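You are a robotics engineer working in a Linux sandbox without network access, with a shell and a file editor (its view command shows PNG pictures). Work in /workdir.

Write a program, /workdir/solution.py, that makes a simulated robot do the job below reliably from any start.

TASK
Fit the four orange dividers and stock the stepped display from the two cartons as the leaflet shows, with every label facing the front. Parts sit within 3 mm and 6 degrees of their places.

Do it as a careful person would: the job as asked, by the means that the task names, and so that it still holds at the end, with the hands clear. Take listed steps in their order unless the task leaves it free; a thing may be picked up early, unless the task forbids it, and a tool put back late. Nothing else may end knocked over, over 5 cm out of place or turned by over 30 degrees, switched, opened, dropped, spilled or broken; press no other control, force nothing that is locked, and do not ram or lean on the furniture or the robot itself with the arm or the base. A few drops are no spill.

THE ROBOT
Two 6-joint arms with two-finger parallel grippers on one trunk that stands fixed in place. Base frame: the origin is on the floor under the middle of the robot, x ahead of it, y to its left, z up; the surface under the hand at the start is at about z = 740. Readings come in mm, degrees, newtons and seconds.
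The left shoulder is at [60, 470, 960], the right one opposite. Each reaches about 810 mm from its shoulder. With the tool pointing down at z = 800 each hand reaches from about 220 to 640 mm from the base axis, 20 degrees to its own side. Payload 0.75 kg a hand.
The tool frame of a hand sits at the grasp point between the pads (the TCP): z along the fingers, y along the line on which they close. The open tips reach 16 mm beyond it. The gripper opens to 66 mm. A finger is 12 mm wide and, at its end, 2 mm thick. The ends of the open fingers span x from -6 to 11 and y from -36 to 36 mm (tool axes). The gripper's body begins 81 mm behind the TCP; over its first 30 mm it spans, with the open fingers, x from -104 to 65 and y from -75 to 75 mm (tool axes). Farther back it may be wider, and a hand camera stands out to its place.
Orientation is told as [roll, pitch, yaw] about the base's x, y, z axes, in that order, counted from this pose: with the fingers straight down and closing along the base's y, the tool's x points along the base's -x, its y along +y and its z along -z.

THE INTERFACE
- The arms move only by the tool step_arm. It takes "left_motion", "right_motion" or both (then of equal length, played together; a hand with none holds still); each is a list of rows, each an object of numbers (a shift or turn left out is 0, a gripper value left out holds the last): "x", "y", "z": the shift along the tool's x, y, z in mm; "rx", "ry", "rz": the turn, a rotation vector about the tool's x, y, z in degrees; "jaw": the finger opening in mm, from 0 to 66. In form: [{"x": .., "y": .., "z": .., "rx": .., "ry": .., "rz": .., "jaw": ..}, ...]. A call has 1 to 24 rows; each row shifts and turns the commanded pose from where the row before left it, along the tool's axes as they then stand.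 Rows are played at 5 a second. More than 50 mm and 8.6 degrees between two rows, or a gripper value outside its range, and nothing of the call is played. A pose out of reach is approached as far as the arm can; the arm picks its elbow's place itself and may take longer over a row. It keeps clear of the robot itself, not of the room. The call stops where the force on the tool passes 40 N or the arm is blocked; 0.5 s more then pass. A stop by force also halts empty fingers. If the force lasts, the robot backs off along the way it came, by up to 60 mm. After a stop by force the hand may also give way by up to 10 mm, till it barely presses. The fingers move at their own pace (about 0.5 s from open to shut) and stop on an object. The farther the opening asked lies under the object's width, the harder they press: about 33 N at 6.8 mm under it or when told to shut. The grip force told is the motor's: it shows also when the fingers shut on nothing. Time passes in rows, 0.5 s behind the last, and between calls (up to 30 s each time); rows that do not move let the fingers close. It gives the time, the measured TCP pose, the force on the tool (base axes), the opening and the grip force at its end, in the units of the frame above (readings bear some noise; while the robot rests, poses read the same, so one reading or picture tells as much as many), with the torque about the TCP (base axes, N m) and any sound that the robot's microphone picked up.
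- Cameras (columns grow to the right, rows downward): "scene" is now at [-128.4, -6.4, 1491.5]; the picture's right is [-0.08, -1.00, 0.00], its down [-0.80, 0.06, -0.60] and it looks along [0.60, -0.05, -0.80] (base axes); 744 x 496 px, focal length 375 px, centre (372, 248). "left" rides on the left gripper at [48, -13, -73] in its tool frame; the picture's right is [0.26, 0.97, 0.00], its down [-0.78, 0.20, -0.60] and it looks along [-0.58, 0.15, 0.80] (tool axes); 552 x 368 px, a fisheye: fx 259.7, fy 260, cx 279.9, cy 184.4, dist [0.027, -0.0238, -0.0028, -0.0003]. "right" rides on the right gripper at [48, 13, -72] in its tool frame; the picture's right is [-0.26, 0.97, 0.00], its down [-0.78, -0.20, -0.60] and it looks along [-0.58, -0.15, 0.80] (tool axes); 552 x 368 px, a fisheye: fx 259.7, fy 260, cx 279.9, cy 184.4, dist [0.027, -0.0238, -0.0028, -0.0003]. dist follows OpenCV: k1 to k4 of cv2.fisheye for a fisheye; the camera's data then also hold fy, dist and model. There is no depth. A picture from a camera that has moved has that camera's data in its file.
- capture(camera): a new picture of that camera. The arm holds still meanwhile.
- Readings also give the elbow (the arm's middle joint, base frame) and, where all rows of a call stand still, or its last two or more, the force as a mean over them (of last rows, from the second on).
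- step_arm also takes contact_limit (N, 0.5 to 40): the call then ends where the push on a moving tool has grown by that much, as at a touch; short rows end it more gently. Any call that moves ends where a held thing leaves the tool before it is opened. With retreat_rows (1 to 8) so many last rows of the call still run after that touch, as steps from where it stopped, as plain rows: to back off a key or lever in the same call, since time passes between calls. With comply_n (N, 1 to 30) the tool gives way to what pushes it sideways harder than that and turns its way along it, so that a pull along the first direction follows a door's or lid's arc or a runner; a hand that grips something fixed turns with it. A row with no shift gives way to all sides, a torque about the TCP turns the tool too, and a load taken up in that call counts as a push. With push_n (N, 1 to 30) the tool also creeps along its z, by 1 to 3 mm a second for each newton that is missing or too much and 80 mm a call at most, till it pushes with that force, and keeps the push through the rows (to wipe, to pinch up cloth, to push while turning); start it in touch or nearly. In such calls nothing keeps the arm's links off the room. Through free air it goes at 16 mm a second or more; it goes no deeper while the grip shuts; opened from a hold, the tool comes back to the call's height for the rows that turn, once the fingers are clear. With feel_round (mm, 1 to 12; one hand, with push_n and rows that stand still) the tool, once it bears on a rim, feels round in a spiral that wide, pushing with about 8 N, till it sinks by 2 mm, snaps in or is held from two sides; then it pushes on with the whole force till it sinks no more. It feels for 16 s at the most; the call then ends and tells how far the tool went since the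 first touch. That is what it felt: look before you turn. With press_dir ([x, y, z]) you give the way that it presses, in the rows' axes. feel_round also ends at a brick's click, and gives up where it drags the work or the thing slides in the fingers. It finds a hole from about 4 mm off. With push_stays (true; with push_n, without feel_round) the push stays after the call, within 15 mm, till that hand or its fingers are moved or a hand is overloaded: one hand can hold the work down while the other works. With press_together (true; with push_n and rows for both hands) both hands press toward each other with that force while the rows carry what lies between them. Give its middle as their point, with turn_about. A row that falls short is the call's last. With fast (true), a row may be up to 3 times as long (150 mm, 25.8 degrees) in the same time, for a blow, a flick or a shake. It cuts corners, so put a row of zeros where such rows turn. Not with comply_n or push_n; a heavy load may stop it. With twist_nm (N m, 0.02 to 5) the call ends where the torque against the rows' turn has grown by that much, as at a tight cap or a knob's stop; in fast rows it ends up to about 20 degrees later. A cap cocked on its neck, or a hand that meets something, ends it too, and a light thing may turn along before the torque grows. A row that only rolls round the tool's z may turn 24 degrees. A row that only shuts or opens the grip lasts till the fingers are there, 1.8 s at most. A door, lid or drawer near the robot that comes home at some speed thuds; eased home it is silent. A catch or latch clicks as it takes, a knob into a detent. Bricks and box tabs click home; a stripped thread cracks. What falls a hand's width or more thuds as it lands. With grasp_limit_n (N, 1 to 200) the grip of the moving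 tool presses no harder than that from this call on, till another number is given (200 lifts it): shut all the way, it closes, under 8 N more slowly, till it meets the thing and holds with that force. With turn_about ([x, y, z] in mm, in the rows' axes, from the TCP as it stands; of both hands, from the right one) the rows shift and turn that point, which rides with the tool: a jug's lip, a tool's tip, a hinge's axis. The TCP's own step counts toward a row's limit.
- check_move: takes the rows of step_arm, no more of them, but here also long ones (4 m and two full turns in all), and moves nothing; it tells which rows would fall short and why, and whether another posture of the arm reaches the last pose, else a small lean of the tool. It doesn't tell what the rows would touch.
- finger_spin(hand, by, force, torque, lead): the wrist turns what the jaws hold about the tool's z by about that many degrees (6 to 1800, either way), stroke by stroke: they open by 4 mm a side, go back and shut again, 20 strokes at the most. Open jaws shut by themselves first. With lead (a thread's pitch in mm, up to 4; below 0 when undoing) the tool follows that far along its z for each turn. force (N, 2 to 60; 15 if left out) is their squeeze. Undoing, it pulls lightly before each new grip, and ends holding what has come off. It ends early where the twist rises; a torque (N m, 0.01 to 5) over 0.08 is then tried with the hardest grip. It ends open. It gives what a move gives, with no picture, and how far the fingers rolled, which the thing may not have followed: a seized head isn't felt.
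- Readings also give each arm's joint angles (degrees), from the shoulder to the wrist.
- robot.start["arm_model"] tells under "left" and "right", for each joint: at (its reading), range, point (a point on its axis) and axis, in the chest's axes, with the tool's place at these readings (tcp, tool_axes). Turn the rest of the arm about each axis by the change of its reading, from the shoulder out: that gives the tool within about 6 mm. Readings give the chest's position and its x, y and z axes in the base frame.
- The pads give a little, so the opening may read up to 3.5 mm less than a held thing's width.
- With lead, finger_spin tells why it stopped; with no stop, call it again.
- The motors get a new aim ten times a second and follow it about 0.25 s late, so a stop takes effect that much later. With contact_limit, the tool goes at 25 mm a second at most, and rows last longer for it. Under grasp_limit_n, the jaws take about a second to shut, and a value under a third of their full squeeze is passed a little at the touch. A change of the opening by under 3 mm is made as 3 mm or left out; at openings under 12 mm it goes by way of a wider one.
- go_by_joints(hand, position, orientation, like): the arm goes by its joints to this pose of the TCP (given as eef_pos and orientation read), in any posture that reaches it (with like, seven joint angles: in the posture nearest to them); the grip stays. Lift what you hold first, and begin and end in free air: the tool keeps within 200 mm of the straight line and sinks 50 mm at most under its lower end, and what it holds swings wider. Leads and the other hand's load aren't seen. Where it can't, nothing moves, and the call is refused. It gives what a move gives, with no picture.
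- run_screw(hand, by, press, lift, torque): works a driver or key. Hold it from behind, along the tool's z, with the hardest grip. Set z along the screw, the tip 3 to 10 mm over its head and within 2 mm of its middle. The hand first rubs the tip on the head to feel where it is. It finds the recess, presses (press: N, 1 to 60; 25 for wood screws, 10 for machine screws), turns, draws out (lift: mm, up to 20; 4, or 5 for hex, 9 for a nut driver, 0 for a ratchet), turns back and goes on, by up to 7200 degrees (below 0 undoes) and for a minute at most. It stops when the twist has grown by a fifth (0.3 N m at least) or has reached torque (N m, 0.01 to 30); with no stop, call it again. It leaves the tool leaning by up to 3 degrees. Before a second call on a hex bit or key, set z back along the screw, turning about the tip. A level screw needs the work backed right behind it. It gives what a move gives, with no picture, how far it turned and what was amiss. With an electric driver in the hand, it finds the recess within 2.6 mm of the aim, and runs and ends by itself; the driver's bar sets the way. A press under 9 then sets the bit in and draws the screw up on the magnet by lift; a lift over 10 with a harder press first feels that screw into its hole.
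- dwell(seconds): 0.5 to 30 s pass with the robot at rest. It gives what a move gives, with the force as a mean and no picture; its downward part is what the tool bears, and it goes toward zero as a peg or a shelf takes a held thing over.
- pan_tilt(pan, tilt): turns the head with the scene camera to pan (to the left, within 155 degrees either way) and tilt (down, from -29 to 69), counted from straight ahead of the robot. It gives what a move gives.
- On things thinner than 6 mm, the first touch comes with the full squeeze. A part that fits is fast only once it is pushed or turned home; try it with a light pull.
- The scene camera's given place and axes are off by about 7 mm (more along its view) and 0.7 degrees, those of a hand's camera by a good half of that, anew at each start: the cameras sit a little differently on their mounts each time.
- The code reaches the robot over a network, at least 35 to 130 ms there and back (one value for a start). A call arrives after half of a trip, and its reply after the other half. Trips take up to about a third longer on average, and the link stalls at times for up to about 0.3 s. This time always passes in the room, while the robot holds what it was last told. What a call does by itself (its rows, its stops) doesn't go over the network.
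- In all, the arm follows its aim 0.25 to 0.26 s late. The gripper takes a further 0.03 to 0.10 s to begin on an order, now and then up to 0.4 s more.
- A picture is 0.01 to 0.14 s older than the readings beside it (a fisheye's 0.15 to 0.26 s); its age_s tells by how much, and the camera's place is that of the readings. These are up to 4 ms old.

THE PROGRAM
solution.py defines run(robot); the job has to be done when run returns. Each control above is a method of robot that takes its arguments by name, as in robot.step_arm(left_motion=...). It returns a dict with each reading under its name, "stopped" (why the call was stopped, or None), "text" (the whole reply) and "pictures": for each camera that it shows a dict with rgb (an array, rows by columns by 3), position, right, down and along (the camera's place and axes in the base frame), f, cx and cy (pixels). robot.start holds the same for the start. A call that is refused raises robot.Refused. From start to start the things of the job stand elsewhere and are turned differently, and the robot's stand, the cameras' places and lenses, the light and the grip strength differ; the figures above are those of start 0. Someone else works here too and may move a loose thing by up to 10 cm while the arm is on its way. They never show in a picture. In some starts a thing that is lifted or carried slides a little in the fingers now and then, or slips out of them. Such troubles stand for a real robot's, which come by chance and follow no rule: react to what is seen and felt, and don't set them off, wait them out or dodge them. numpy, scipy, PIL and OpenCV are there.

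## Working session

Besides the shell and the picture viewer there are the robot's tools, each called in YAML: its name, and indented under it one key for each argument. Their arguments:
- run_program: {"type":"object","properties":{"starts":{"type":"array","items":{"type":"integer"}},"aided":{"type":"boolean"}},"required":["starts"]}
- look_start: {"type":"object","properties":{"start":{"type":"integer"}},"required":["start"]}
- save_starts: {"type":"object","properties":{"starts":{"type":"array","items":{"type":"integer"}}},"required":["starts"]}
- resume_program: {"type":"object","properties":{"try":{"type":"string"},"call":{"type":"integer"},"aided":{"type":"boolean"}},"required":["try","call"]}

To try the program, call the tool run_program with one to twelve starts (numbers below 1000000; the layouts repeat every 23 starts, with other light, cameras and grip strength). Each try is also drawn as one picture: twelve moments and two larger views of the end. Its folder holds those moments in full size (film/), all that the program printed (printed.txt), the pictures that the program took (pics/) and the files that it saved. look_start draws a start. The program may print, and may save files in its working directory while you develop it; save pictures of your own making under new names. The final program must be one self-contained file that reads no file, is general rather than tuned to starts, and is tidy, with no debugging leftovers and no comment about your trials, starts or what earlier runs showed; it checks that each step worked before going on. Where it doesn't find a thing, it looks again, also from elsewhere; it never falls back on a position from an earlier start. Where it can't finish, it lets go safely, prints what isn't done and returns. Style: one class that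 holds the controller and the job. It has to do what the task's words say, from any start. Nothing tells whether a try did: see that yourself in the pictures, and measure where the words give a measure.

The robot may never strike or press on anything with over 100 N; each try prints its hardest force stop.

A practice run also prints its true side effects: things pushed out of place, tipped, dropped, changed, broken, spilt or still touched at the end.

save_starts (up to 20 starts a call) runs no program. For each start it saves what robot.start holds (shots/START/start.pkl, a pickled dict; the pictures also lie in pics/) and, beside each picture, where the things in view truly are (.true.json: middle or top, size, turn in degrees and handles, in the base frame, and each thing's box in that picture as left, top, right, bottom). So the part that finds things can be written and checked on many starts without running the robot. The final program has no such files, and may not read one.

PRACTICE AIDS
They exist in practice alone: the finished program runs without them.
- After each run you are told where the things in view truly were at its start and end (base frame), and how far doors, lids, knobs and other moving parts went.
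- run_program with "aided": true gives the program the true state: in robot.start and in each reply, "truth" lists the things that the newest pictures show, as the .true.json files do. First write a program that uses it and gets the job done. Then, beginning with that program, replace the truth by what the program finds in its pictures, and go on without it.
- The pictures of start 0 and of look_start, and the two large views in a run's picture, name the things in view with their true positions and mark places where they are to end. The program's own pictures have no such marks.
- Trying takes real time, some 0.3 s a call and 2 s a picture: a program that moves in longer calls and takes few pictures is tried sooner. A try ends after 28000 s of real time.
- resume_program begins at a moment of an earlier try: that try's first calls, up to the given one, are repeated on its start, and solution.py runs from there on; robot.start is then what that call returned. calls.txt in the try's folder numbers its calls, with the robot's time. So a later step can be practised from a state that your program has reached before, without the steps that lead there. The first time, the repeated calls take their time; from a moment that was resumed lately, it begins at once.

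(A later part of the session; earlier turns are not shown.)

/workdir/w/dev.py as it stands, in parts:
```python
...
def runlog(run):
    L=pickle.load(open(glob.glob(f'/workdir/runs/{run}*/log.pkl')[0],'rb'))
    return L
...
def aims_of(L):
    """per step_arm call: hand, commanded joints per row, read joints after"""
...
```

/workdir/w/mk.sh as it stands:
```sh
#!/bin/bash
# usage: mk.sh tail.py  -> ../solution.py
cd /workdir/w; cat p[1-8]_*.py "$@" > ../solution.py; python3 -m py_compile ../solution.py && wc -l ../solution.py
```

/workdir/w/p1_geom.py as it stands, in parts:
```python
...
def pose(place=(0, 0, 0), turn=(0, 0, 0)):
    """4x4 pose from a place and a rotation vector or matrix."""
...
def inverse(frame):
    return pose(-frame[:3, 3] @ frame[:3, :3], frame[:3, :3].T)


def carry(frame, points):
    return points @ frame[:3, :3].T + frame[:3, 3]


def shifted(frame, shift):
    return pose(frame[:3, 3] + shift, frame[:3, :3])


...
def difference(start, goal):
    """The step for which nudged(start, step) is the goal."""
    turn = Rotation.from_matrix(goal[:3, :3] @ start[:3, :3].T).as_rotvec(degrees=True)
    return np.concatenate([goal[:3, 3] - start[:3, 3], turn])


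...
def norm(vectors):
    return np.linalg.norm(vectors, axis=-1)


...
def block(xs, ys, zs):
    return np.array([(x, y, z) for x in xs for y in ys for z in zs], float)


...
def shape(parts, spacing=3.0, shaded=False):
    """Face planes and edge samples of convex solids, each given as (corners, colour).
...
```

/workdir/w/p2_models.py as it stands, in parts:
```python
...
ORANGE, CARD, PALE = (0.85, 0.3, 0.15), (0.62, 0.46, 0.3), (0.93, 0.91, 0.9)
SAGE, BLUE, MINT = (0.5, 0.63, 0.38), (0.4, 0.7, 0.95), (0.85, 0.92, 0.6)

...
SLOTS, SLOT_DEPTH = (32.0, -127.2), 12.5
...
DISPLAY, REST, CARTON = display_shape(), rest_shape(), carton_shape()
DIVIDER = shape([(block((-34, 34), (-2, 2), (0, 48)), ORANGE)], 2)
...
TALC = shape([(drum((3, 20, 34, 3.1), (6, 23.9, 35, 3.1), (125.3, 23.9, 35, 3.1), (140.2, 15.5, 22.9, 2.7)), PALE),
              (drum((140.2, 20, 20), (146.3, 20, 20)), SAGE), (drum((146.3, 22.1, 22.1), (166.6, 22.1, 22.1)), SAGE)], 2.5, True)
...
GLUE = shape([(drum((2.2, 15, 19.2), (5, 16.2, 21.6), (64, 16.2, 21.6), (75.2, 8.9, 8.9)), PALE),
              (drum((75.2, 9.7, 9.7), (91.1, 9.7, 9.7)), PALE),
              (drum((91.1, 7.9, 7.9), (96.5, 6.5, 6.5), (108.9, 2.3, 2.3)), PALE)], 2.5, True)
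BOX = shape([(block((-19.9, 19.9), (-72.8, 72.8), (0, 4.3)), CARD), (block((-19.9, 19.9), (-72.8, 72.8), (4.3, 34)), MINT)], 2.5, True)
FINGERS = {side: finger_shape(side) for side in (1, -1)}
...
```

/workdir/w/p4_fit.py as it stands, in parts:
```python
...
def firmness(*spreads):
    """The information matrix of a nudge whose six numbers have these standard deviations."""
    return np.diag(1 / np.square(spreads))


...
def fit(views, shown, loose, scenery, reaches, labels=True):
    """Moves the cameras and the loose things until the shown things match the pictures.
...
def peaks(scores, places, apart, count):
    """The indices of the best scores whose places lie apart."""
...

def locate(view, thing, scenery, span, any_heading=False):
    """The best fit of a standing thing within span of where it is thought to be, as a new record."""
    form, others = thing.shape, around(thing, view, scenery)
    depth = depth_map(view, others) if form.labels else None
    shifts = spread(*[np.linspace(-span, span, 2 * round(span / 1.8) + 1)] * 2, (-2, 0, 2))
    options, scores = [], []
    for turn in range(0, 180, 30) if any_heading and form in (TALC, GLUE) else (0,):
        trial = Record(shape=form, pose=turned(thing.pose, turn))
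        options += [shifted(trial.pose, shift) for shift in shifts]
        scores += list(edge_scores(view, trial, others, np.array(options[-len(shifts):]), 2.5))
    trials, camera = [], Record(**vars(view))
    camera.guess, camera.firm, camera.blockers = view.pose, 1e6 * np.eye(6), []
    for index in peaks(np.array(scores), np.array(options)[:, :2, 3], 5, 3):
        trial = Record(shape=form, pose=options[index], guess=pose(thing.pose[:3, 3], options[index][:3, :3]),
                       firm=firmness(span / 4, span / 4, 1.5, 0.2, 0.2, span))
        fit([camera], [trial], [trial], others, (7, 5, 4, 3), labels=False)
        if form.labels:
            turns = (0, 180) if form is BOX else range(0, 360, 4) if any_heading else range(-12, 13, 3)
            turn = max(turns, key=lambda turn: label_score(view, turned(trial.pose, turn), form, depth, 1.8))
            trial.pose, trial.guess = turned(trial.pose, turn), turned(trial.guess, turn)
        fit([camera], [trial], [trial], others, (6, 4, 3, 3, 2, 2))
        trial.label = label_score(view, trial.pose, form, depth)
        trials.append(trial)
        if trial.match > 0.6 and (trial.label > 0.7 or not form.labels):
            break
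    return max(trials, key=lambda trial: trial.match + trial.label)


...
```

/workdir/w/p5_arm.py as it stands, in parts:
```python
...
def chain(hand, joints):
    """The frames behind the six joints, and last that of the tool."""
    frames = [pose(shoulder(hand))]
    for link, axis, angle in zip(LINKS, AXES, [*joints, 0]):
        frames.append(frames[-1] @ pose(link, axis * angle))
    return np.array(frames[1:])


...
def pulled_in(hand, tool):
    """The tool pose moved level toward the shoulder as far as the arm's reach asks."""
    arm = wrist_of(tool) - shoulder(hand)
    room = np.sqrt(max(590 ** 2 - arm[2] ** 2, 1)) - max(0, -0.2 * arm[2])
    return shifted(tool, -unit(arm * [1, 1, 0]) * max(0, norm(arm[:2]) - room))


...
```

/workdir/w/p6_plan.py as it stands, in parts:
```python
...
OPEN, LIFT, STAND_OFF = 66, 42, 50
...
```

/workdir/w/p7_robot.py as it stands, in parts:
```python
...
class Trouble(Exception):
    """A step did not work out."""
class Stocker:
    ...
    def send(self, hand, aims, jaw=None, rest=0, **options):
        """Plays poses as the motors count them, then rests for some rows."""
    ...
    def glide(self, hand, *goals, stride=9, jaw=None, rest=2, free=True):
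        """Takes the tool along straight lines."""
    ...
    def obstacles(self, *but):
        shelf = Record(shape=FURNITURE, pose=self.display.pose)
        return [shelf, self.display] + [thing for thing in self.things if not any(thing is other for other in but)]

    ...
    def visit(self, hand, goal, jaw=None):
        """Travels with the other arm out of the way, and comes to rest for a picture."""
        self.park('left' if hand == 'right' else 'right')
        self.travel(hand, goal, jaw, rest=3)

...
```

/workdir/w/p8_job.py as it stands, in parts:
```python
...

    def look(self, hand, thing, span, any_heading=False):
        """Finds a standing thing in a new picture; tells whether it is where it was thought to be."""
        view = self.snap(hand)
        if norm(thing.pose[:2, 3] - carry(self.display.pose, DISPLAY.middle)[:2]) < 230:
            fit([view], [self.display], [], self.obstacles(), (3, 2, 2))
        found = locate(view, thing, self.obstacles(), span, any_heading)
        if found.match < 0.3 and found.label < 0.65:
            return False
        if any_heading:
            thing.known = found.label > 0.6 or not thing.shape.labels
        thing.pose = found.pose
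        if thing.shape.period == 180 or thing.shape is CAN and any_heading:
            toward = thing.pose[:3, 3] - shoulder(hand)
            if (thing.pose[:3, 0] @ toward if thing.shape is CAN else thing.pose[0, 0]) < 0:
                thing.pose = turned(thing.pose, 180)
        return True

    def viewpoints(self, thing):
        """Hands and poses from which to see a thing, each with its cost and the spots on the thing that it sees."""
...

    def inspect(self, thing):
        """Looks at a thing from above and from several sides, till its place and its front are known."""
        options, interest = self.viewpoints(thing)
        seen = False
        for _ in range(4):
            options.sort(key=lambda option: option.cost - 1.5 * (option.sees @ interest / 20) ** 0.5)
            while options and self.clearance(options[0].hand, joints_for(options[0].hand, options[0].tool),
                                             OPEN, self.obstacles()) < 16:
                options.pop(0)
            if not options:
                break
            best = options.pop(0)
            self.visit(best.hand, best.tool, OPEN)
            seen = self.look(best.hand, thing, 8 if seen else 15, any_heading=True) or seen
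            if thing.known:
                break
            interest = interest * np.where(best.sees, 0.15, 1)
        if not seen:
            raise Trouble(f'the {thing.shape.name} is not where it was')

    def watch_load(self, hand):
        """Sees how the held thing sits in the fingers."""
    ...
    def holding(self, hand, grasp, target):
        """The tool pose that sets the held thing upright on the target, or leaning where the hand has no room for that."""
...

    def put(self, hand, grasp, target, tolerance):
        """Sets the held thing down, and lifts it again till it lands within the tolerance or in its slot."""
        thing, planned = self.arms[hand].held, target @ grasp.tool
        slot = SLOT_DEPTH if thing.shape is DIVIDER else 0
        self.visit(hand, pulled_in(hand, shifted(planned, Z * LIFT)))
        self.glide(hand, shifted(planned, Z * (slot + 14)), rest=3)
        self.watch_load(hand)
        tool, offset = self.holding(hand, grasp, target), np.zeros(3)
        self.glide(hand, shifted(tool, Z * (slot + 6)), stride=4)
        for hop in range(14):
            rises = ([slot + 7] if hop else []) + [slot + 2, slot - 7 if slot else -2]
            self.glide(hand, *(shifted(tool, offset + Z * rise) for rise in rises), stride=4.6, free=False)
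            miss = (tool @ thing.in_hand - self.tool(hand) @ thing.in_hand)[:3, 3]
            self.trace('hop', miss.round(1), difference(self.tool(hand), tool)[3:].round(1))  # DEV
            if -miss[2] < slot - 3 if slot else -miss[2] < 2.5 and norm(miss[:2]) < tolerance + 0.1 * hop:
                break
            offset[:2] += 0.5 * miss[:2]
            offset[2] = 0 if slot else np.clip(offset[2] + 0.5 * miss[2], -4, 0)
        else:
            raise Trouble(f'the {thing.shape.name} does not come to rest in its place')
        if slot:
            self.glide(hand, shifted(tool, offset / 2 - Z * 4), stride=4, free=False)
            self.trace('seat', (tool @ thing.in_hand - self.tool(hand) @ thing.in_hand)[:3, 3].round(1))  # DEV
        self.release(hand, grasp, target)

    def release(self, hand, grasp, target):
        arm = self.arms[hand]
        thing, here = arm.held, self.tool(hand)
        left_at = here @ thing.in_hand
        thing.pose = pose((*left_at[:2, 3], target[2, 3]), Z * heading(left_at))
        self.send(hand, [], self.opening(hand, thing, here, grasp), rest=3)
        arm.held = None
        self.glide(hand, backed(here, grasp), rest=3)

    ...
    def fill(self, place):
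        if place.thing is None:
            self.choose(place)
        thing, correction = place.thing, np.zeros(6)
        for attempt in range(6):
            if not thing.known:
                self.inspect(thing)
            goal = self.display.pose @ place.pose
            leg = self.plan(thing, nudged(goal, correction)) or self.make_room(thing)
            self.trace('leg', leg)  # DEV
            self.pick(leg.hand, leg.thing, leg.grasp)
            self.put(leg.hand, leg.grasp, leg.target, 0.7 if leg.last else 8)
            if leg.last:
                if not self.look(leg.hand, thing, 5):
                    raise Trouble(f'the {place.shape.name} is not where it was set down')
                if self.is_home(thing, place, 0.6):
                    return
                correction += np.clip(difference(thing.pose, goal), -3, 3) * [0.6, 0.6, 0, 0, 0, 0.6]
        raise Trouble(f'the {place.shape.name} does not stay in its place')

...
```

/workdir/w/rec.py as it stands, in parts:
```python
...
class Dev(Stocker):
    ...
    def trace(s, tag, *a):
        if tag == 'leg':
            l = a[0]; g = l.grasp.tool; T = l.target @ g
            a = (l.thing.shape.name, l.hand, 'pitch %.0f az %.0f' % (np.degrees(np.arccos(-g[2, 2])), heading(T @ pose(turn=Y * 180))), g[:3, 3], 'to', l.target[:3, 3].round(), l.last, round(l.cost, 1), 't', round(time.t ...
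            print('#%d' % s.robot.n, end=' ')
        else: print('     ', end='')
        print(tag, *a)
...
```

View /workdir/runs/013_start0/film.png

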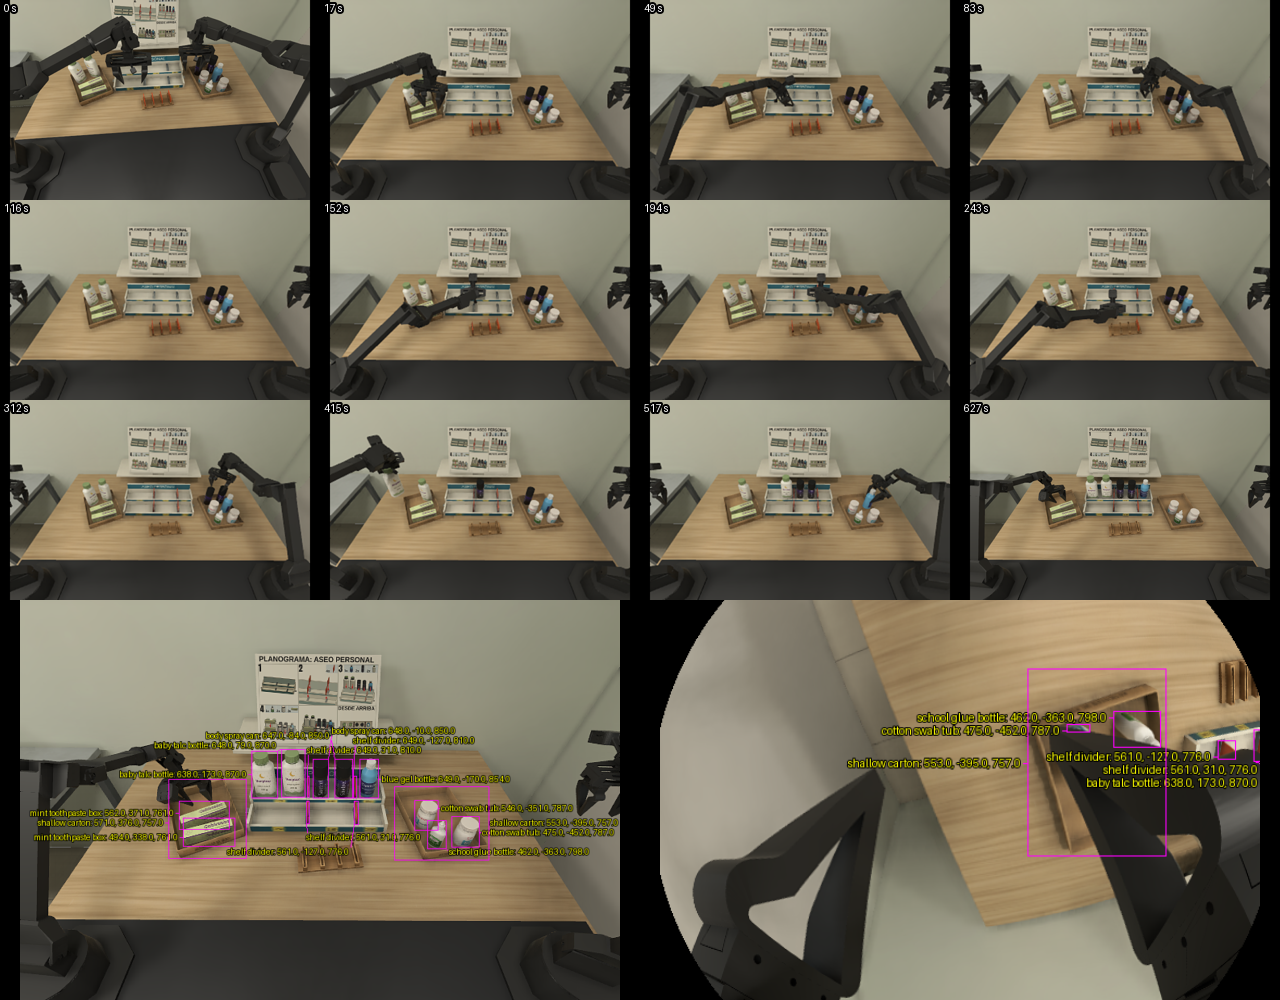

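```bash
cd /workdir/w; export OMP_NUM_THREADS=1 OPENBLAS_NUM_THREADS=1; python3 see.py 013 "(264,273,284,206,287,291)" 184; python3 - <<'E'
from dev import *
L=runlog('013')
for a in aims_of(L):
    if 272<=a.n<=284: print(a.n,a.hand,len(a.cmd),'cmd-read',(a.cmd[-1]-a.read).round(2),'q',a.q,'F',a.force,'jaw',a.jaw)
for n in range(270,286):
    k,a,rep=L['log'][n]
    if rep.get('truth'):
        print(n,k,[(t['centre'],t['tilt'],t['yaw']) for t in rep['truth'] if 'talc' in t['name']])
E
```

```text
206 [-1.5   0.43 -0.24 -0.01 -0.1   0.92] [0.56 0.37 0.25 0.16 0.18 1.46]
264 [-0.05  0.21 -0.64  0.01 -0.05  0.06] [0.32 0.36 0.24 0.15 0.15 0.48]
273 [ -13.21 -196.48   53.38   -0.42   -0.81   23.56] [0.55 0.54 0.14 0.22 0.24 0.48]
284 [-0.25 -0.92  0.16  0.06 -0.01 -0.82] [0.76 0.54 0.53 0.18 0.19 2.83]
287 [  -1.77    4.31   -1.27    0.07    0.03 -179.8 ] [0.12 0.13 0.31 0.19 0.19 0.13]
291 [  -2.53   -0.68    1.16    0.4     0.04 -180.  ] [0.21 0.16 0.36 0.18 0.18 0.15]
272 left 7 cmd-read [-0.04 -0.15  0.08  0.6  -0.32 -0.08] q [27.9 42.3 52.8 -1.  48.8 -5.2] F [-0.6 -0.5 -0.2] jaw 42.1
274 left 4 cmd-read [-0.1  -0.09 -0.87  0.91  0.18 -0.88] q [27.9 43.8 50.6 -0.9 50.4 -4.7] F [-8.6  4.9 -3.2] jaw 42.1
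275 left 5 cmd-read [-0.09 -0.01  0.5   0.97 -0.38 -0.29] q [27.9 43.9 51.8 -0.9 48.6 -4.1] F [ 0.7 -0.5  6. ] jaw 42.1
276 left 7 cmd-read [-0.11 -0.19  0.17  0.97  0.15 -0.31] q [27.8 43.6 52.5 -0.8 48.  -4.7] F [ 2.7 -1.5  3.9] jaw 42.1
277 left 7 cmd-read [-0.1  -0.18  0.31  0.84  0.1  -0.08] q [27.9 43.3 53.  -1.1 47.6 -4.3] F [-0.5 -1.5  3.7] jaw 42.1
278 left 7 cmd-read [-0.12  0.14  0.41  0.64  0.11  0.01] q [27.9 43.1 53.5 -1.1 47.2 -4.3] F [ 3.8 -3.2  7.7] jaw 42.1
279 left 7 cmd-read [-0.22  0.11  0.56  0.99  0.05 -0.35] q [27.8 43.  53.7 -0.7 47.1 -4.6] F [ 0.6 -0.4  5.8] jaw 42.1
280 left 6 cmd-read [-0.16  0.18  0.43  1.13  0.42 -0.2 ] q [27.9 42.7 54.2 -0.9 46.5 -4.4] F [ 5.  -2.1 10.2] jaw 42.1
281 left 7 cmd-read [-0.06  0.27  0.38  0.94  0.41  0.02] q [27.9 42.3 55.  -1.  46.1 -4.5] F [ 4.6 -3.   8.9] jaw 42.1
282 left 3 cmd-read [ 0.09  0.3   0.32  0.87 -0.05 -0.1 ] q [28.  42.3 55.  -1.  46.6 -4.6] F [0.4 0.  5.6] jaw 65.9
283 left 9 cmd-read [-0.1  -1.76  0.15  0.98  0.58 -0.68] q [27.6 33.7 62.1 -0.9 47.1 -5. ] F [ 7.7 -4.6  0. ] jaw 65.9
270 step_arm [([648.0, 79.0, 870.0], 0, -89.0), ([569.0, 371.0, 1008.0], 2, -114.0)]
271 step_arm [([648.0, 79.0, 870.0], 0, -89.0), ([650.0, 168.0, 914.0], 0, -90.0)]
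272 step_arm [([648.0, 79.0, 870.0], 0, -89.0), ([648.0, 170.0, 882.0], 1, -90.0)]
273 capture [([648.0, 79.0, 870.0], 0, -89.0), ([648.0, 170.0, 882.0], 1, -90.0)]
274 step_arm [([648.0, 79.0, 870.0], 0, -89.0), ([648.0, 169.0, 877.0], 2, -90.0)]
275 step_arm [([648.0, 79.0, 870.0], 0, -89.0), ([649.0, 168.0, 871.0], 2, -89.0)]
276 step_arm [([648.0, 79.0, 870.0], 0, -89.0), ([649.0, 170.0, 871.0], 2, -90.0)]
277 step_arm [([648.0, 79.0, 870.0], 0, -89.0), ([648.0, 170.0, 871.0], 3, -90.0)]
278 step_arm [([648.0, 79.0, 870.0], 0, -89.0), ([647.0, 170.0, 871.0], 3, -90.0)]
279 step_arm [([648.0, 79.0, 870.0], 0, -89.0), ([646.0, 170.0, 872.0], 4, -90.0)]
280 step_arm [([648.0, 79.0, 870.0], 0, -89.0), ([646.0, 170.0, 872.0], 4, -90.0)]
281 step_arm [([648.0, 79.0, 870.0], 0, -89.0), ([644.0, 171.0, 872.0], 4, -91.0)]
282 step_arm [([648.0, 79.0, 870.0], 0, -89.0), ([641.0, 169.0, 872.0], 3, -90.0)]
283 step_arm [([648.0, 79.0, 870.0], 0, -89.0), ([638.0, 173.0, 870.0], 0, -90.0)]
284 capture [([648.0, 79.0, 870.0], 0, -89.0), ([638.0, 173.0, 870.0], 0, -90.0)]
285 step_arm [([648.0, 79.0, 870.0], 0, -89.0), ([638.0, 173.0, 870.0], 0, -90.0)]
```

View /workdir/w/a.png

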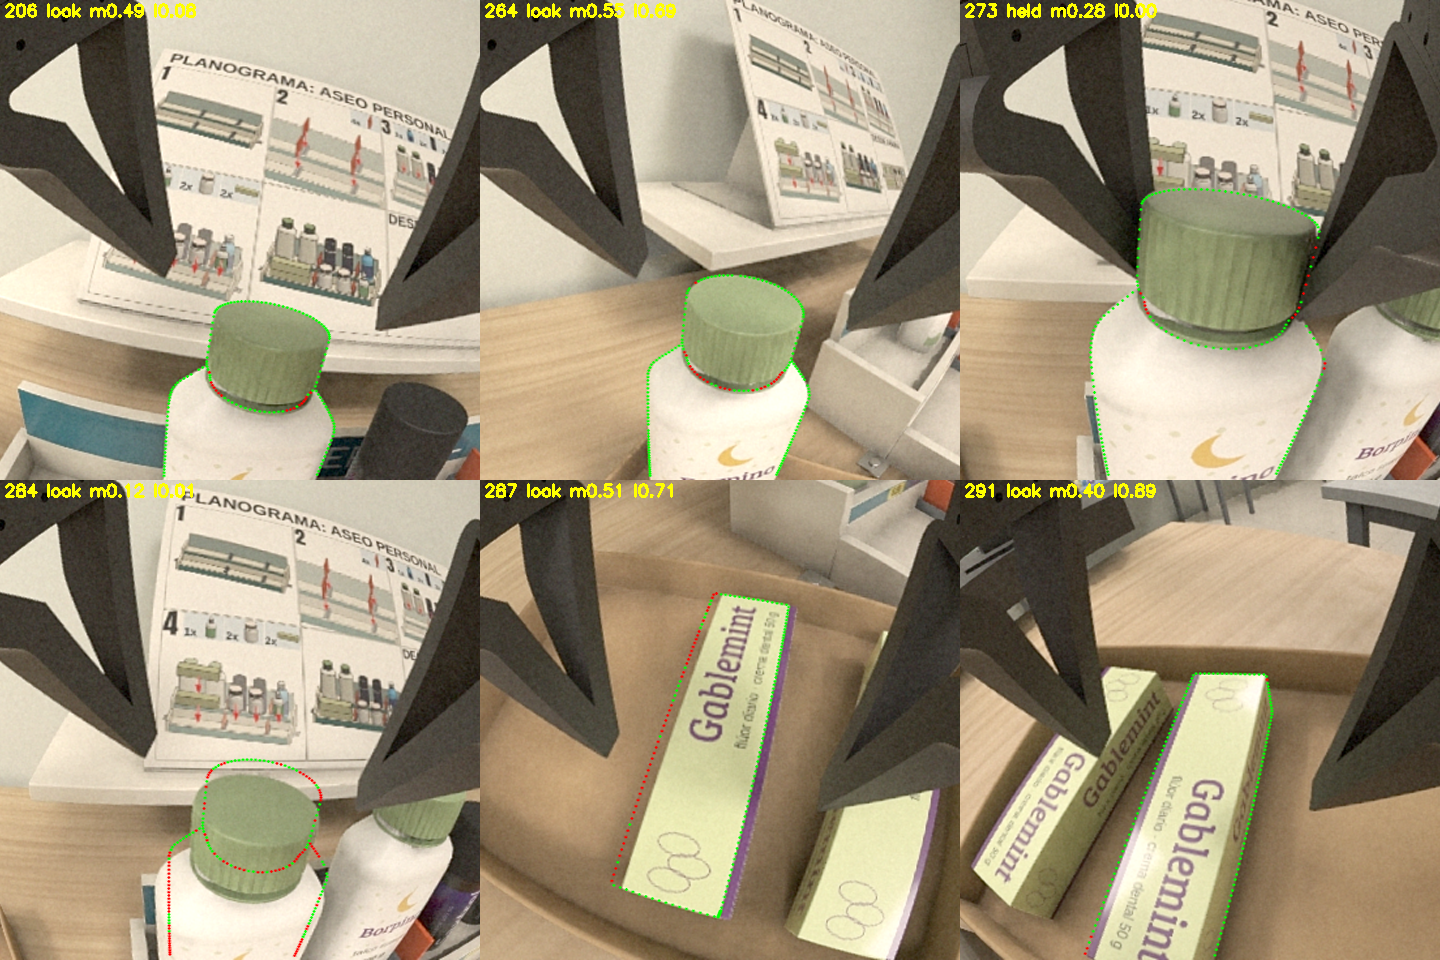

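```bash
cd /workdir/w; export OMP_NUM_THREADS=1 OPENBLAS_NUM_THREADS=1; python3 - <<'E'
from dev import *
L=runlog('013'); prev={}
for a in aims_of(L):
    p=prev.get(a.hand)
    if p is not None and np.abs(a.cmd-p.cmd[-1]).max()<1e-3:
        print(a.n,a.hand,len(a.cmd),'dq',(a.read-p.read).round(2),'dtcp',(chain(a.hand,a.read)[-1]-chain(a.hand,p.read)[-1])[:3,3].round(1),'jaw',p.jaw,a.jaw,'dt %.1f'%(a.time-p.time))
    prev[a.hand]=a
E
head -50 ../runs/013_start0/calls.txt; ls ../runs; cat e7.py
```

```text
6 left 2 dq [-0.02 -0.04  0.02  0.03 -0.08 -0.02] dtcp [ 0.1 -0.1  0.1] jaw 65.9 65.9 dt 1.0
8 left 2 dq [ 0.02  0.09 -0.08 -0.03  0.08  0.01] dtcp [ 0.1 -0.1 -0.2] jaw 65.9 40.0 dt 1.5
10 left 2 dq [-0.    0.03 -0.01  0.   -0.03  0.  ] dtcp [ 0.1 -0.1 -0.2] jaw 40.0 14.0 dt 1.5
31 right 2 dq [ 0.    0.03 -0.06  0.    0.03  0.  ] dtcp [0.1 0.1 0.1] jaw 65.9 65.9 dt 1.0
33 right 2 dq [ 0.14  0.09 -0.12  0.01  0.24  0.14] dtcp [-0.9  0.5  0.1] jaw 65.9 40.0 dt 1.5
35 right 2 dq [ 0.03 -0.    0.04  0.19 -0.12  0.04] dtcp [-0.4  0.8 -0.2] jaw 40.0 14.0 dt 1.5
57 right 1 dq [ 0.01  0.01 -0.04  0.    0.03  0.01] dtcp [0.  0.1 0.1] jaw 65.9 65.9 dt 0.8
65 left 7 dq [ 0.03 -0.02 -0.02  0.01 -0.3   0.1 ] dtcp [ 0.1 -1.   0. ] jaw 27.8 2.7 dt 2.2
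74 left 3 dq [-0.02  0.18 -0.2   0.11 -0.07  0.03] dtcp [ 0.2 -0.5 -0.6] jaw 2.7 27.8 dt 1.5
87 right 7 dq [ 0.01  0.18 -0.34  0.15 -0.02 -0.22] dtcp [ 0.4  1.2 -0.3] jaw 27.8 2.7 dt 2.2
96 right 3 dq [-0.02  0.28  0.11 -0.84 -0.11  1.3 ] dtcp [-0.1 -0.1 -2.7] jaw 2.7 27.8 dt 1.4
108 left 7 dq [ 0.01  0.   -0.03  0.06 -0.1  -0.07] dtcp [ 0.1 -0.5  0.1] jaw 27.8 2.7 dt 2.2
117 left 3 dq [ 0.01  0.36 -0.15 -0.1  -0.02 -0.1 ] dtcp [-0.3  0.3 -3.3] jaw 2.7 27.8 dt 1.4
125 right 3 dq [-0.    0.04  0.04 -0.15 -0.05  0.03] dtcp [-0.1 -0.  -0.4] jaw 27.8 27.8 dt 1.2
129 right 7 dq [-0.06 -0.01 -0.05 -0.09 -0.14  0.07] dtcp [0.4 0.4 0.2] jaw 27.8 2.7 dt 2.2
137 right 3 dq [ 0.02  0.24  0.03 -0.79 -0.09  1.09] dtcp [ 0.2 -0.  -1.7] jaw 2.7 27.8 dt 1.4
152 right 7 dq [ 0.02  0.14 -0.13 -0.48 -0.13  0.3 ] dtcp [ 1.  -0.7 -0.3] jaw 65.9 47.8 dt 2.8
156 right 1 dq [ 0.01 -0.01  0.02  0.   -0.01  0.01] dtcp [-0.1  0.  -0. ] jaw 47.8 47.8 dt 0.9
161 right 3 dq [-0.03  0.11  0.07  0.18  0.02 -0.37] dtcp [-0.5 -0.3 -1.1] jaw 47.8 65.6 dt 1.4
168 right 7 dq [-0.04  0.12  0.25  0.37 -0.04 -0.43] dtcp [-0.7 -0.3 -1.3] jaw 65.6 47.2 dt 2.7
182 right 3 dq [-0.    0.21  0.46  0.55 -0.39 -0.92] dtcp [-1.1  0.2 -5.3] jaw 47.2 65.9 dt 1.4
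193 left 7 dq [ 0.03  0.15 -0.37 -0.05  0.09  0.18] dtcp [1.4 0.1 0.7] jaw 65.9 42.1 dt 2.8
204 left 3 dq [-0.01 -0.04  0.14 -0.04 -0.14  0.34] dtcp [-0.2 -0.2 -0.3] jaw 42.1 65.9 dt 1.4
219 right 7 dq [ 0.04  0.12  0.26  0.08 -0.34 -0.1 ] dtcp [-0.2  0.4 -2.5] jaw 65.9 47.2 dt 3.0
231 right 3 dq [ 0.01  0.24 -0.11  0.54  0.28 -0.09] dtcp [-1.   0.3 -3.1] jaw 47.5 65.9 dt 1.3
243 right 7 dq [ 0.11  0.04  0.45 -0.1  -0.33 -0.3 ] dtcp [-1.6  0.7 -2.6] jaw 65.9 50.2 dt 2.6
255 right 3 dq [-0.05  0.08 -0.03  0.5  -0.01 -0.37] dtcp [-0.2  0.3 -0.8] jaw 50.2 65.9 dt 1.4
268 left 7 dq [-0.15  0.01  0.05  0.02 -0.44  0.05] dtcp [ 0.9 -1.1 -0.1] jaw 65.9 42.1 dt 2.8
282 left 3 dq [-0.14 -0.03  0.06  0.06  0.46  0.12] dtcp [-2.  -0.6 -1. ] jaw 42.1 65.9 dt 1.4
1 5.5 s step_arm
2 9.7 s step_arm
3 10.9 s pan_tilt
4 11.0 s capture
5 16.9 s step_arm
6 17.9 s step_arm
7 18.0 s capture
8 19.4 s step_arm
9 19.5 s capture
10 20.9 s step_arm
11 20.9 s capture
12 23.8 s step_arm
13 23.8 s capture
14 27.5 s step_arm
15 27.6 s capture
16 31.8 s step_arm
17 31.9 s capture
18 35.7 s step_arm
19 35.8 s capture
20 39.5 s step_arm
21 39.5 s capture
22 42.3 s step_arm
23 42.4 s capture
24 48.8 s step_arm
25 48.9 s capture
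26 52.1 s step_arm
27 57.5 s step_arm
28 57.6 s capture
29 63.3 s step_arm
30 68.2 s step_arm
31 69.2 s step_arm
32 69.3 s capture
33 70.7 s step_arm
34 70.8 s capture
35 72.2 s step_arm
36 72.2 s capture
37 75.0 s step_arm
38 75.1 s capture
39 78.9 s step_arm
40 78.9 s capture
41 83.2 s step_arm
42 83.3 s capture
43 87.1 s step_arm
44 87.2 s capture
45 90.9 s step_arm
46 91.0 s capture
47 93.8 s step_arm
48 93.9 s capture
49 96.8 s step_arm
50 101.8 s step_arm
002_start1
004_start0
005_start20
006_start10
007_start0
008_start14
008_start5
009_start14
009_start5
010_start0
011_start0
012_start0
013_start0
def run(robot):
    s = Stocker(robot); s.park('right'); s.travel('left', tool_pose((360, 50, 960), -20, 40)); out = []
    def rows_to(P):
        rows = []; a = s.arms['left'].aim
        for b in P:
            l = difference(a, b).reshape(2, 3) @ a[:3, :3]; rows.append(dict(zip(('x', 'y', 'z', 'rx', 'ry', 'rz'), l.ravel().tolist()))); a = b
        return rows
    first = True
    for pitch in (30, 50, 66):
        for az in (0, -45):
            for y in (-100, 0, 100, 200):
                for x in (240, 280, 320, 360):
                    P = [tool_pose((x, y, z), az, pitch) for z in range(900, 749, -10)]
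                    ok = np.isfinite(strain(joints_for('left', np.array(P))))
                    if not ok[:6].all(): continue
                    P = [p for p, k in zip(P, ok) if k]
                    rep = robot.check_move(left_motion=rows_to(P)); out.append((pitch, az, y, x, P, rep['text']))
                    if first and 'body' in rep['text']: print(rep['text']); first = False
    pickle.dump(out, open('probe.pkl', 'wb'))
import pickle
```

```bash
cd /workdir/w; python3 - <<'E'
import re
def sub(f,a,b):
    s=open(f).read(); assert s.count(a)==1,(f,a,s.count(a)); open(f,'w').write(s.replace(a,b))
sub('p2_models.py',"SAGE, BLUE, MINT = (0.5, 0.63, 0.38), (0.4, 0.7, 0.95), (0.85, 0.92, 0.6)","SAGE, BLUE, MINT, PLUM = (0.5, 0.63, 0.38), (0.4, 0.7, 0.95), (0.85, 0.92, 0.6), (0.45, 0.3, 0.48)")
sub('p2_models.py',"BOX = shape([(block((-19.9, 19.9), (-72.8, 72.8), (0, 4.3)), CARD), (block((-19.9, 19.9), (-72.8, 72.8), (4.3, 34)), MINT)], 2.5, True)",
"""BOX = shape([(block(xs, (-72.8, 72.8), zs), colour) for xs, zs, colour in (
    ((-19.9, 19.9), (0, 4.3), PLUM), ((-19.9, 19.9), (4.3, 34), MINT), ((-19.9, -15.4), (34, 34.03), PLUM))], 2.5, True)""")
sub('p4_fit.py','def locate(view, thing, scenery, span, any_heading=False):\n    """The best fit of a standing thing within span of where it is thought to be, as a new record."""',
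 'def locate(view, thing, scenery, span, rise, any_heading):\n    """The best fit of a standing thing within span of its place and about rise of its height, as a new record."""')
sub('p4_fit.py',"* 2, (-2, 0, 2))","* 2, (-rise, 0, rise))")
sub('p4_fit.py',"for turn in range(0, 180, 30) if any_heading and form in (TALC, GLUE) else (0,):","for turn in (0,) if not any_heading else (0, 180) if form is BOX else range(0, 180, 30) if form in (TALC, GLUE) else (0,):")
sub('p4_fit.py',"firm=firmness(span / 4, span / 4, 1.5, 0.2, 0.2, span))","firm=firmness(span / 4, span / 4, rise, 0.2, 0.2, span))")
sub('p4_fit.py',"""        if form.labels:
            turns = (0, 180) if form is BOX else range(0, 360, 4) if any_heading else range(-12, 13, 3)
""","""        if form.labels and form is not BOX:
            turns = range(0, 360, 4) if any_heading else range(-12, 13, 3)
""")
sub('p4_fit.py',"for index in peaks(np.array(scores), np.array(options)[:, :2, 3], 5, 3):","places = np.c_[np.array(options)[:, :2, 3], 3 * (form is BOX) * np.array(options)[:, :2, 0]]\n    for index in peaks(np.array(scores), places, 5, 4):")
sub('p8_job.py',"""        if norm(thing.pose[:2, 3] - carry(self.display.pose, DISPLAY.middle)[:2]) < 230:
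            fit([view], [self.display], [], self.obstacles(), (3, 2, 2))
        found = locate(view, thing, self.obstacles(), span, any_heading)""","""        shelved = self.on_display(thing)
        if shelved:
            fit([view], [self.display], [], self.obstacles(), (3, 2, 2))
        found = locate(view, thing, self.obstacles(), span, 0.4 if shelved and thing.shape is not DIVIDER else 1.5, any_heading)""")
sub('p8_job.py',"        if norm(thing.pose[:2, 3] - carry(self.display.pose, DISPLAY.middle)[:2]) < 230:\n","        if self.on_display(thing):\n")
sub('p8_job.py',"    def look(self, hand, thing, span, any_heading=False):","""    def on_display(self, thing):
        spot = carry(inverse(self.display.pose), thing.pose[:3, 3])
        return np.all((DISPLAY.low < spot)[:2] & (spot < DISPLAY.high)[:2])

    def look(self, hand, thing, span, any_heading=False):""")
s=open('p8_job.py').read()
a=s.index('    def put(self'); b=s.index('    def release(')
s=s[:a]+'''    def miss(self, hand, target):
        """How far the foot of the held thing is from the target."""
        return (target - self.tool(hand) @ self.arms[hand].held.in_hand)[:3, 3]

    def hover(self, hand, grasp, target, height, tolerance):
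        """Lowers the held thing to just over the target, again and again till it comes to rest there."""
        tool = self.holding(hand, grasp, target)
        aim = shifted(tool @ self.arms[hand].held.in_hand, Z * height)
        for hop in range(16):
            self.glide(hand, *(shifted(tool, Z * (height + rise)) for rise in (7, 0)), stride=4.6)
            miss = self.miss(hand, aim)
            self.trace('hop', miss.round(1), difference(self.tool(hand), tool)[3:].round(1))  # DEV
            if norm(miss[:2]) < tolerance + 0.07 * hop and abs(miss[2]) < 1.3 + 0.07 * hop:
                return tool
        raise Trouble(f'the {hand} arm does not come to rest over the place')

    def put(self, hand, grasp, target, tolerance):
        """Sets the held thing down, or into its slot, once it is seen to hang right over the target."""
        thing, planned = self.arms[hand].held, target @ grasp.tool
        slot = SLOT_DEPTH if thing.shape is DIVIDER else 0
        self.visit(hand, pulled_in(hand, shifted(planned, Z * LIFT)))
        self.glide(hand, shifted(planned, Z * (slot + 14)), rest=3)
        self.watch_load(hand)
        if slot:
            self.seat(hand, self.holding(hand, grasp, target))
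        for _ in range(0 if slot else 4):
            self.hover(hand, grasp, target, 1.5, tolerance)
            if tolerance > 3:
                break
            self.send(hand, [], rest=1)
            self.watch_load(hand)
            self.trace('miss', self.miss(hand, target).round(1))  # DEV
            if norm(self.miss(hand, target)[:2]) < 2 * tolerance and self.miss(hand, target)[2] > -4:
                break
        self.release(hand, grasp, target)

    def seat(self, hand, tool):
        """Lowers a divider, and lifts it again till it sinks into its slot."""
        target, offset = tool @ self.arms[hand].held.in_hand, np.zeros(3)
        self.glide(hand, shifted(tool, Z * (SLOT_DEPTH + 6)), stride=4)
        for hop in range(14):
            rises = SLOT_DEPTH + np.array([7, 2, -7][hop == 0:])
            self.glide(hand, *(shifted(tool, offset + Z * rise) for rise in rises), stride=4.6, free=False)
            miss = self.miss(hand, target)
            self.trace('hop', miss.round(1), difference(self.tool(hand), tool)[3:].round(1))  # DEV
            if -miss[2] < SLOT_DEPTH - 3:
                self.glide(hand, shifted(tool, offset / 2 - Z * 4), stride=4, free=False)
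                self.trace('seat', self.miss(hand, target).round(1))  # DEV
                return
            offset[:2] += 0.5 * miss[:2]
        raise Trouble('the divider does not go into its slot')

'''+s[b:]
s=s.replace("""    def inspect(self, thing):
        \"\"\"Looks at a thing from above and from several sides, till its place and its front are known.\"\"\"
        options, interest = self.viewpoints(thing)
        seen = False
""","""    def inspect(self, thing, span=15):
        \"\"\"Looks at a thing from above and from several sides, till its place and its front are known.\"\"\"
        options, interest = self.viewpoints(thing)
        seen = False
""").replace("""            seen = self.look(best.hand, thing, 8 if seen else 15, any_heading=True) or seen
            if thing.known:""","""            seen = self.look(best.hand, thing, min(span, 8) if seen else span, any_heading=not thing.known) or seen
            if seen and thing.known:""").replace("""                if not self.look(leg.hand, thing, 5):
                    raise Trouble(f'the {place.shape.name} is not where it was set down')
""","""                self.look(leg.hand, thing, 5)  # DEV
                self.inspect(thing, 7)
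""")
open('p8_job.py','w').write(s)
E
export OMP_NUM_THREADS=1 OPENBLAS_NUM_THREADS=1; python3 - <<'E'
from dev import *
L=runlog('013'); print(sorted(L['states']))
E
python3 see.py 013 "(287,291,233)" 184
```

```text
[55, 58, 66, 76, 79, 88, 98, 101, 109, 119, 122, 130, 139, 146, 153, 162, 169, 184, 187, 194, 206, 213, 220, 233, 236, 244, 257, 261, 269, 284, 287, 293]
233 [-0.56 -0.23 -0.15 -0.02 -0.03  0.12] [0.64 0.31 0.21 0.16 0.19 4.76]
287 [-5.8   1.91 -0.68  0.03 -0.01  0.25] [0.13 0.11 0.16 0.15 0.19 0.06]
291 [0.93 1.18 0.79 0.   0.03 0.09] [0.3  0.25 0.36 0.17 0.19 0.12]
```

View /workdir/w/a.png

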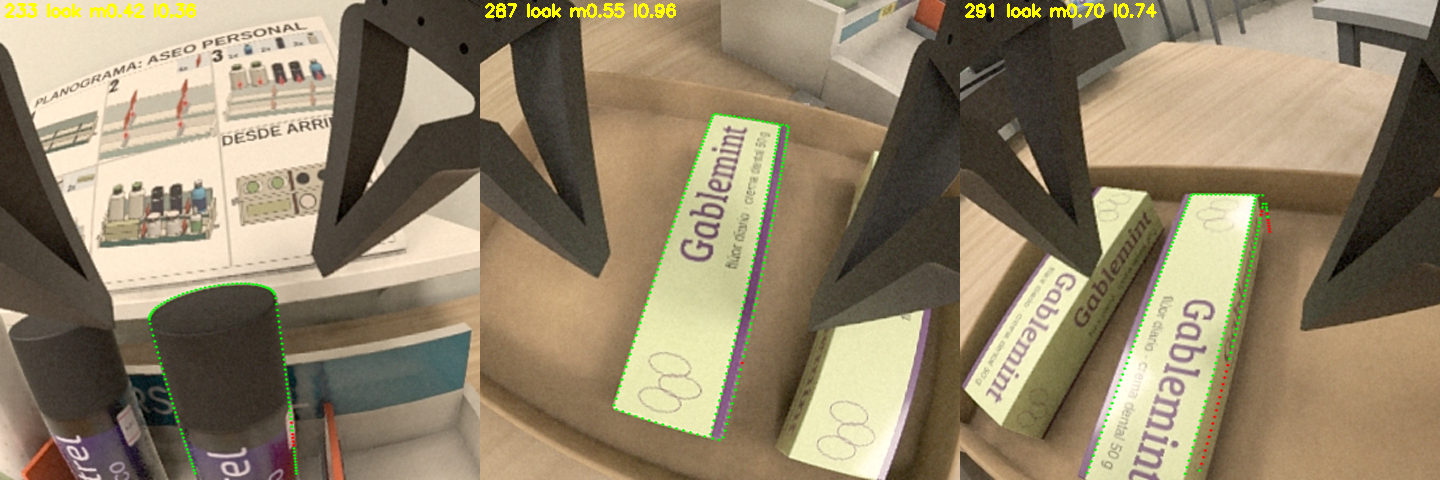

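```bash
cd /workdir/w; python3 - <<'E'
def sub(f,a,b):
    s=open(f).read(); assert s.count(a)==1,(f,a,s.count(a)); open(f,'w').write(s.replace(a,b))
sub('p4_fit.py',"if trial.match > 0.6 and (trial.label > 0.7 or not form.labels):","if trial.match > 0.5 and (trial.label > 0.8 or not form.labels):")
E
cat > /workdir/w/sub.py <<'E'
def sub(f,a,b):
    s=open(f).read(); assert s.count(a)==1,(f,a,s.count(a)); open(f,'w').write(s.replace(a,b))
def cut(f,a,b,new):
    s=open(f).read(); i=s.index(a); j=s.index(b,i) if b else len(s); open(f,'w').write(s[:i]+new+s[j:])
E
echo "RESUME=('013',257)" > res.py; ./mk.sh rec.py e6.py res.py
```

```text
1452 ../solution.py
```

resume_program:
  try: "013_start0"
  call: 257
  aided: true

```text
start 0: the program ran to its end; ended at 1075 s after 281 calls; force stops 0; side effects: st glue9 is still touched; picture: runs/014_start0/film.png
truly, at the start (base frame, mm): shelf divider middle [398.0, 34.0, 772.0], turned -83.0 degrees; shelf divider middle [404.0, -16.0, 772.0], turned -83.0 degrees; shelf divider middle [410.0, -65.0, 772.0], turned -83.0 degrees; shelf divider middle [416.0, -115.0, 772.0], turned -83.0 degrees; baby talc bottle middle [623.0, 451.0, 828.0], turned -29.0 degrees; baby talc bottle middle [664.0, 366.0, 828.0], turned -114.0 degrees; body spray can middle [630.0, -338.0, 808.0], turned -21.0 degrees; body spray can middle [644.0, -427.0, 808.0], turned -126.0 degrees; blue gel bottle middle [560.0, -440.0, 812.0], turned -11.0 degrees; mint toothpaste box middle [562.0, 371.0, 761.0], turned -60.0 degrees; mint toothpaste box middle [494.0, 338.0, 761.0], turned -69.0 degrees; cotton swab tub middle [546.0, -351.0, 787.0], turned -146.0 degrees; cotton swab tub middle [475.0, -452.0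, 787.0], turned -41.0 degrees; school glue bottle middle [462.0, -363.0, 798.0], turned -136.0 degrees; divider rest middle [407.0, -40.0, 752.0], turned -83.0 degrees; shallow carton middle [553.0, -395.0, 757.0], turned -81.0 degrees
truly, at the end (base frame, mm): shelf divider middle [561.0, 31.0, 776.0], turned -90.0 degrees; shelf divider middle [649.0, 31.0, 810.0], turned -90.0 degrees; shelf divider middle [649.0, -127.0, 810.0], turned -90.0 degrees; shelf divider middle [561.0, -127.0, 776.0], turned -90.0 degrees; baby talc bottle middle [648.0, 79.0, 870.0], turned -89.0 degrees; baby talc bottle middle [649.0, 169.0, 870.0], turned -90.0 degrees; body spray can middle [647.0, -84.0, 850.0], turned -90.0 degrees; body spray can middle [648.0, -10.0, 850.0], turned -89.0 degrees; blue gel bottle middle [649.0, -170.0, 854.0], turned -91.0 degrees; mint toothpaste box middle [562.0, 126.0, 769.0], turned -90.0 degrees; mint toothpaste box middle [561.0, 125.0, 802.0], turned -90.0 degrees; cotton swab tub middle [562.0, -83.0, 795.0], turned -91.0 degrees; cotton swab tub middle [562.0, -10.0, 795.0], turned -89.0 degrees; school glue bottle middle [462.0, -364.0, 799.0], turned -136.0 degrees; shallow carton middle [553.0, -395.0, 757.0], turned -81.0 degrees; divider rest middle [407.0, -38.0, 752.0], turned -84.0 degrees
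1.5 -1.2  0.9] yaw -0.6 tilt 0 z0 752 OFF [ 0.1 -2.  -0.2  0.5]
   #499 look tub True m 0.53 l 0.81 true-est [ 1.6 -1.   0.9] yaw -0.5 tilt 0 z0 752 OFF [-0.  -2.2 -0.2  0.3]
#499 leg tub right pitch 24 az 60 [ 0.  0. 78.] to [559. -82. 752.] True 0.2 t 664
   #502 look tub True m 0.46 l 0.43 true-est [ 1.7 -1.2  0.9] yaw -1.3 tilt 0 z0 752 OFF [-0.  -2.  -0.2  1.1]
     reach [ 1.  -0.7  1.2]
   #509 held jaw 53.7 m 0.56 moved [ 0.1  0.1 -0.6  0.4  0.2  0.3] lean 0.9 true-est [ 2. -1.  1.] yaw -0.7 tilt 1 z0 761
     hop [ 1.5 -0.6  1.1] [-0.2 -0.4  0.2]
     hop [0.4 0.8 1.1] [ 0.3 -0.1 -0. ]
     hop [-1.  1.  1.] [-0.2  0.3  0. ]
     hop [-2.6  0.6 -0.6] [-0.1  0.3  0.2]
     hop [ 0.4 -0.1  0.7] [ 0.1 -0.1  0.3]
   #516 held jaw 53.7 m 0.49 moved [-0.  -0.1  0.2  0.2 -1.   0.1] lean 0.9 true-est [ 2.  -1.   0.9] yaw -0.4 tilt 0 z0 752
     miss [-0.4 -1.1 -0.3]
   #519 look tub True m 0.45 l 0.44 true-est [ 2.4 -0.9  0.8] yaw -0.4 tilt 0 z0 752 OFF [ 0.2  1.7 -0.1 -0.8]
   #522 look tub False m 0.19 l 0.61 true-est [3.  1.6 0.8] yaw 5.3 tilt 0 z0 752 OFF [ 0.2  1.7 -0.1 -0.8]
   #525 look tub False m 0.21 l 0.42 true-est [ 1.7 -0.1  0.8] yaw 8.7 tilt 0 z0 752 OFF [ 0.2  1.7 -0.1 -0.8]
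   #528 look tub True m 0.55 l 0.83 true-est [ 2.4 -0.8  0.8] yaw -0.0 tilt 0 z0 752 OFF [ 0.2  1.6 -0.1 -1.2]
   #532 look glue True m 0.38 l 0.77 true-est [ 2.  -1.2  0.1] yaw -0.3 tilt 0 z0 744 
#532 leg glue right pitch 24 az -20 [ 0.  0. 84.] to [ 560. -170.  752.] True 0.2 t 715
   #535 look glue True m 0.43 l 0.90 true-est [ 3.3 -0.4 -0. ] yaw 0.7 tilt 0 z0 744 
     reach [0.9 0.4 1. ]
TROUBLE the fingers closed to 40.0 mm on the glue
Traceback (most recent call last):
  File "solution.py", line 1420, in session
    try: body(r, s)
         ~~~~^^^^^^
  File "solution.py", line 1444, in body
    try: s.fill(p)
         ~~~~~~^^^
  File "solution.py", line 1411, in fill
    def fill(s, place): s.mark(); return super().fill(place)
                                         ~~~~~~~~~~~~^^^^^^^
  File "solution.py", line 1328, in fill
    self.pick(leg.hand, leg.thing, leg.grasp)
    ~~~~~~~~~^^^^^^^^^^^^^^^^^^^^^^^^^^^^^^^^
  File "solution.py", line 1412, in pick
    def pick(s, *a): s.mark(); return super().pick(*a)
                                      ~~~~~~~~~~~~^^^^
  File "solution.py", line 1206, in pick
    raise Trouble(f'the fingers closed to {arm.jaw} mm on the {form.name}')
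<run_path>.Trouble: the fingers closed to 40.0 mm on the glue
calls 538 time 727
```

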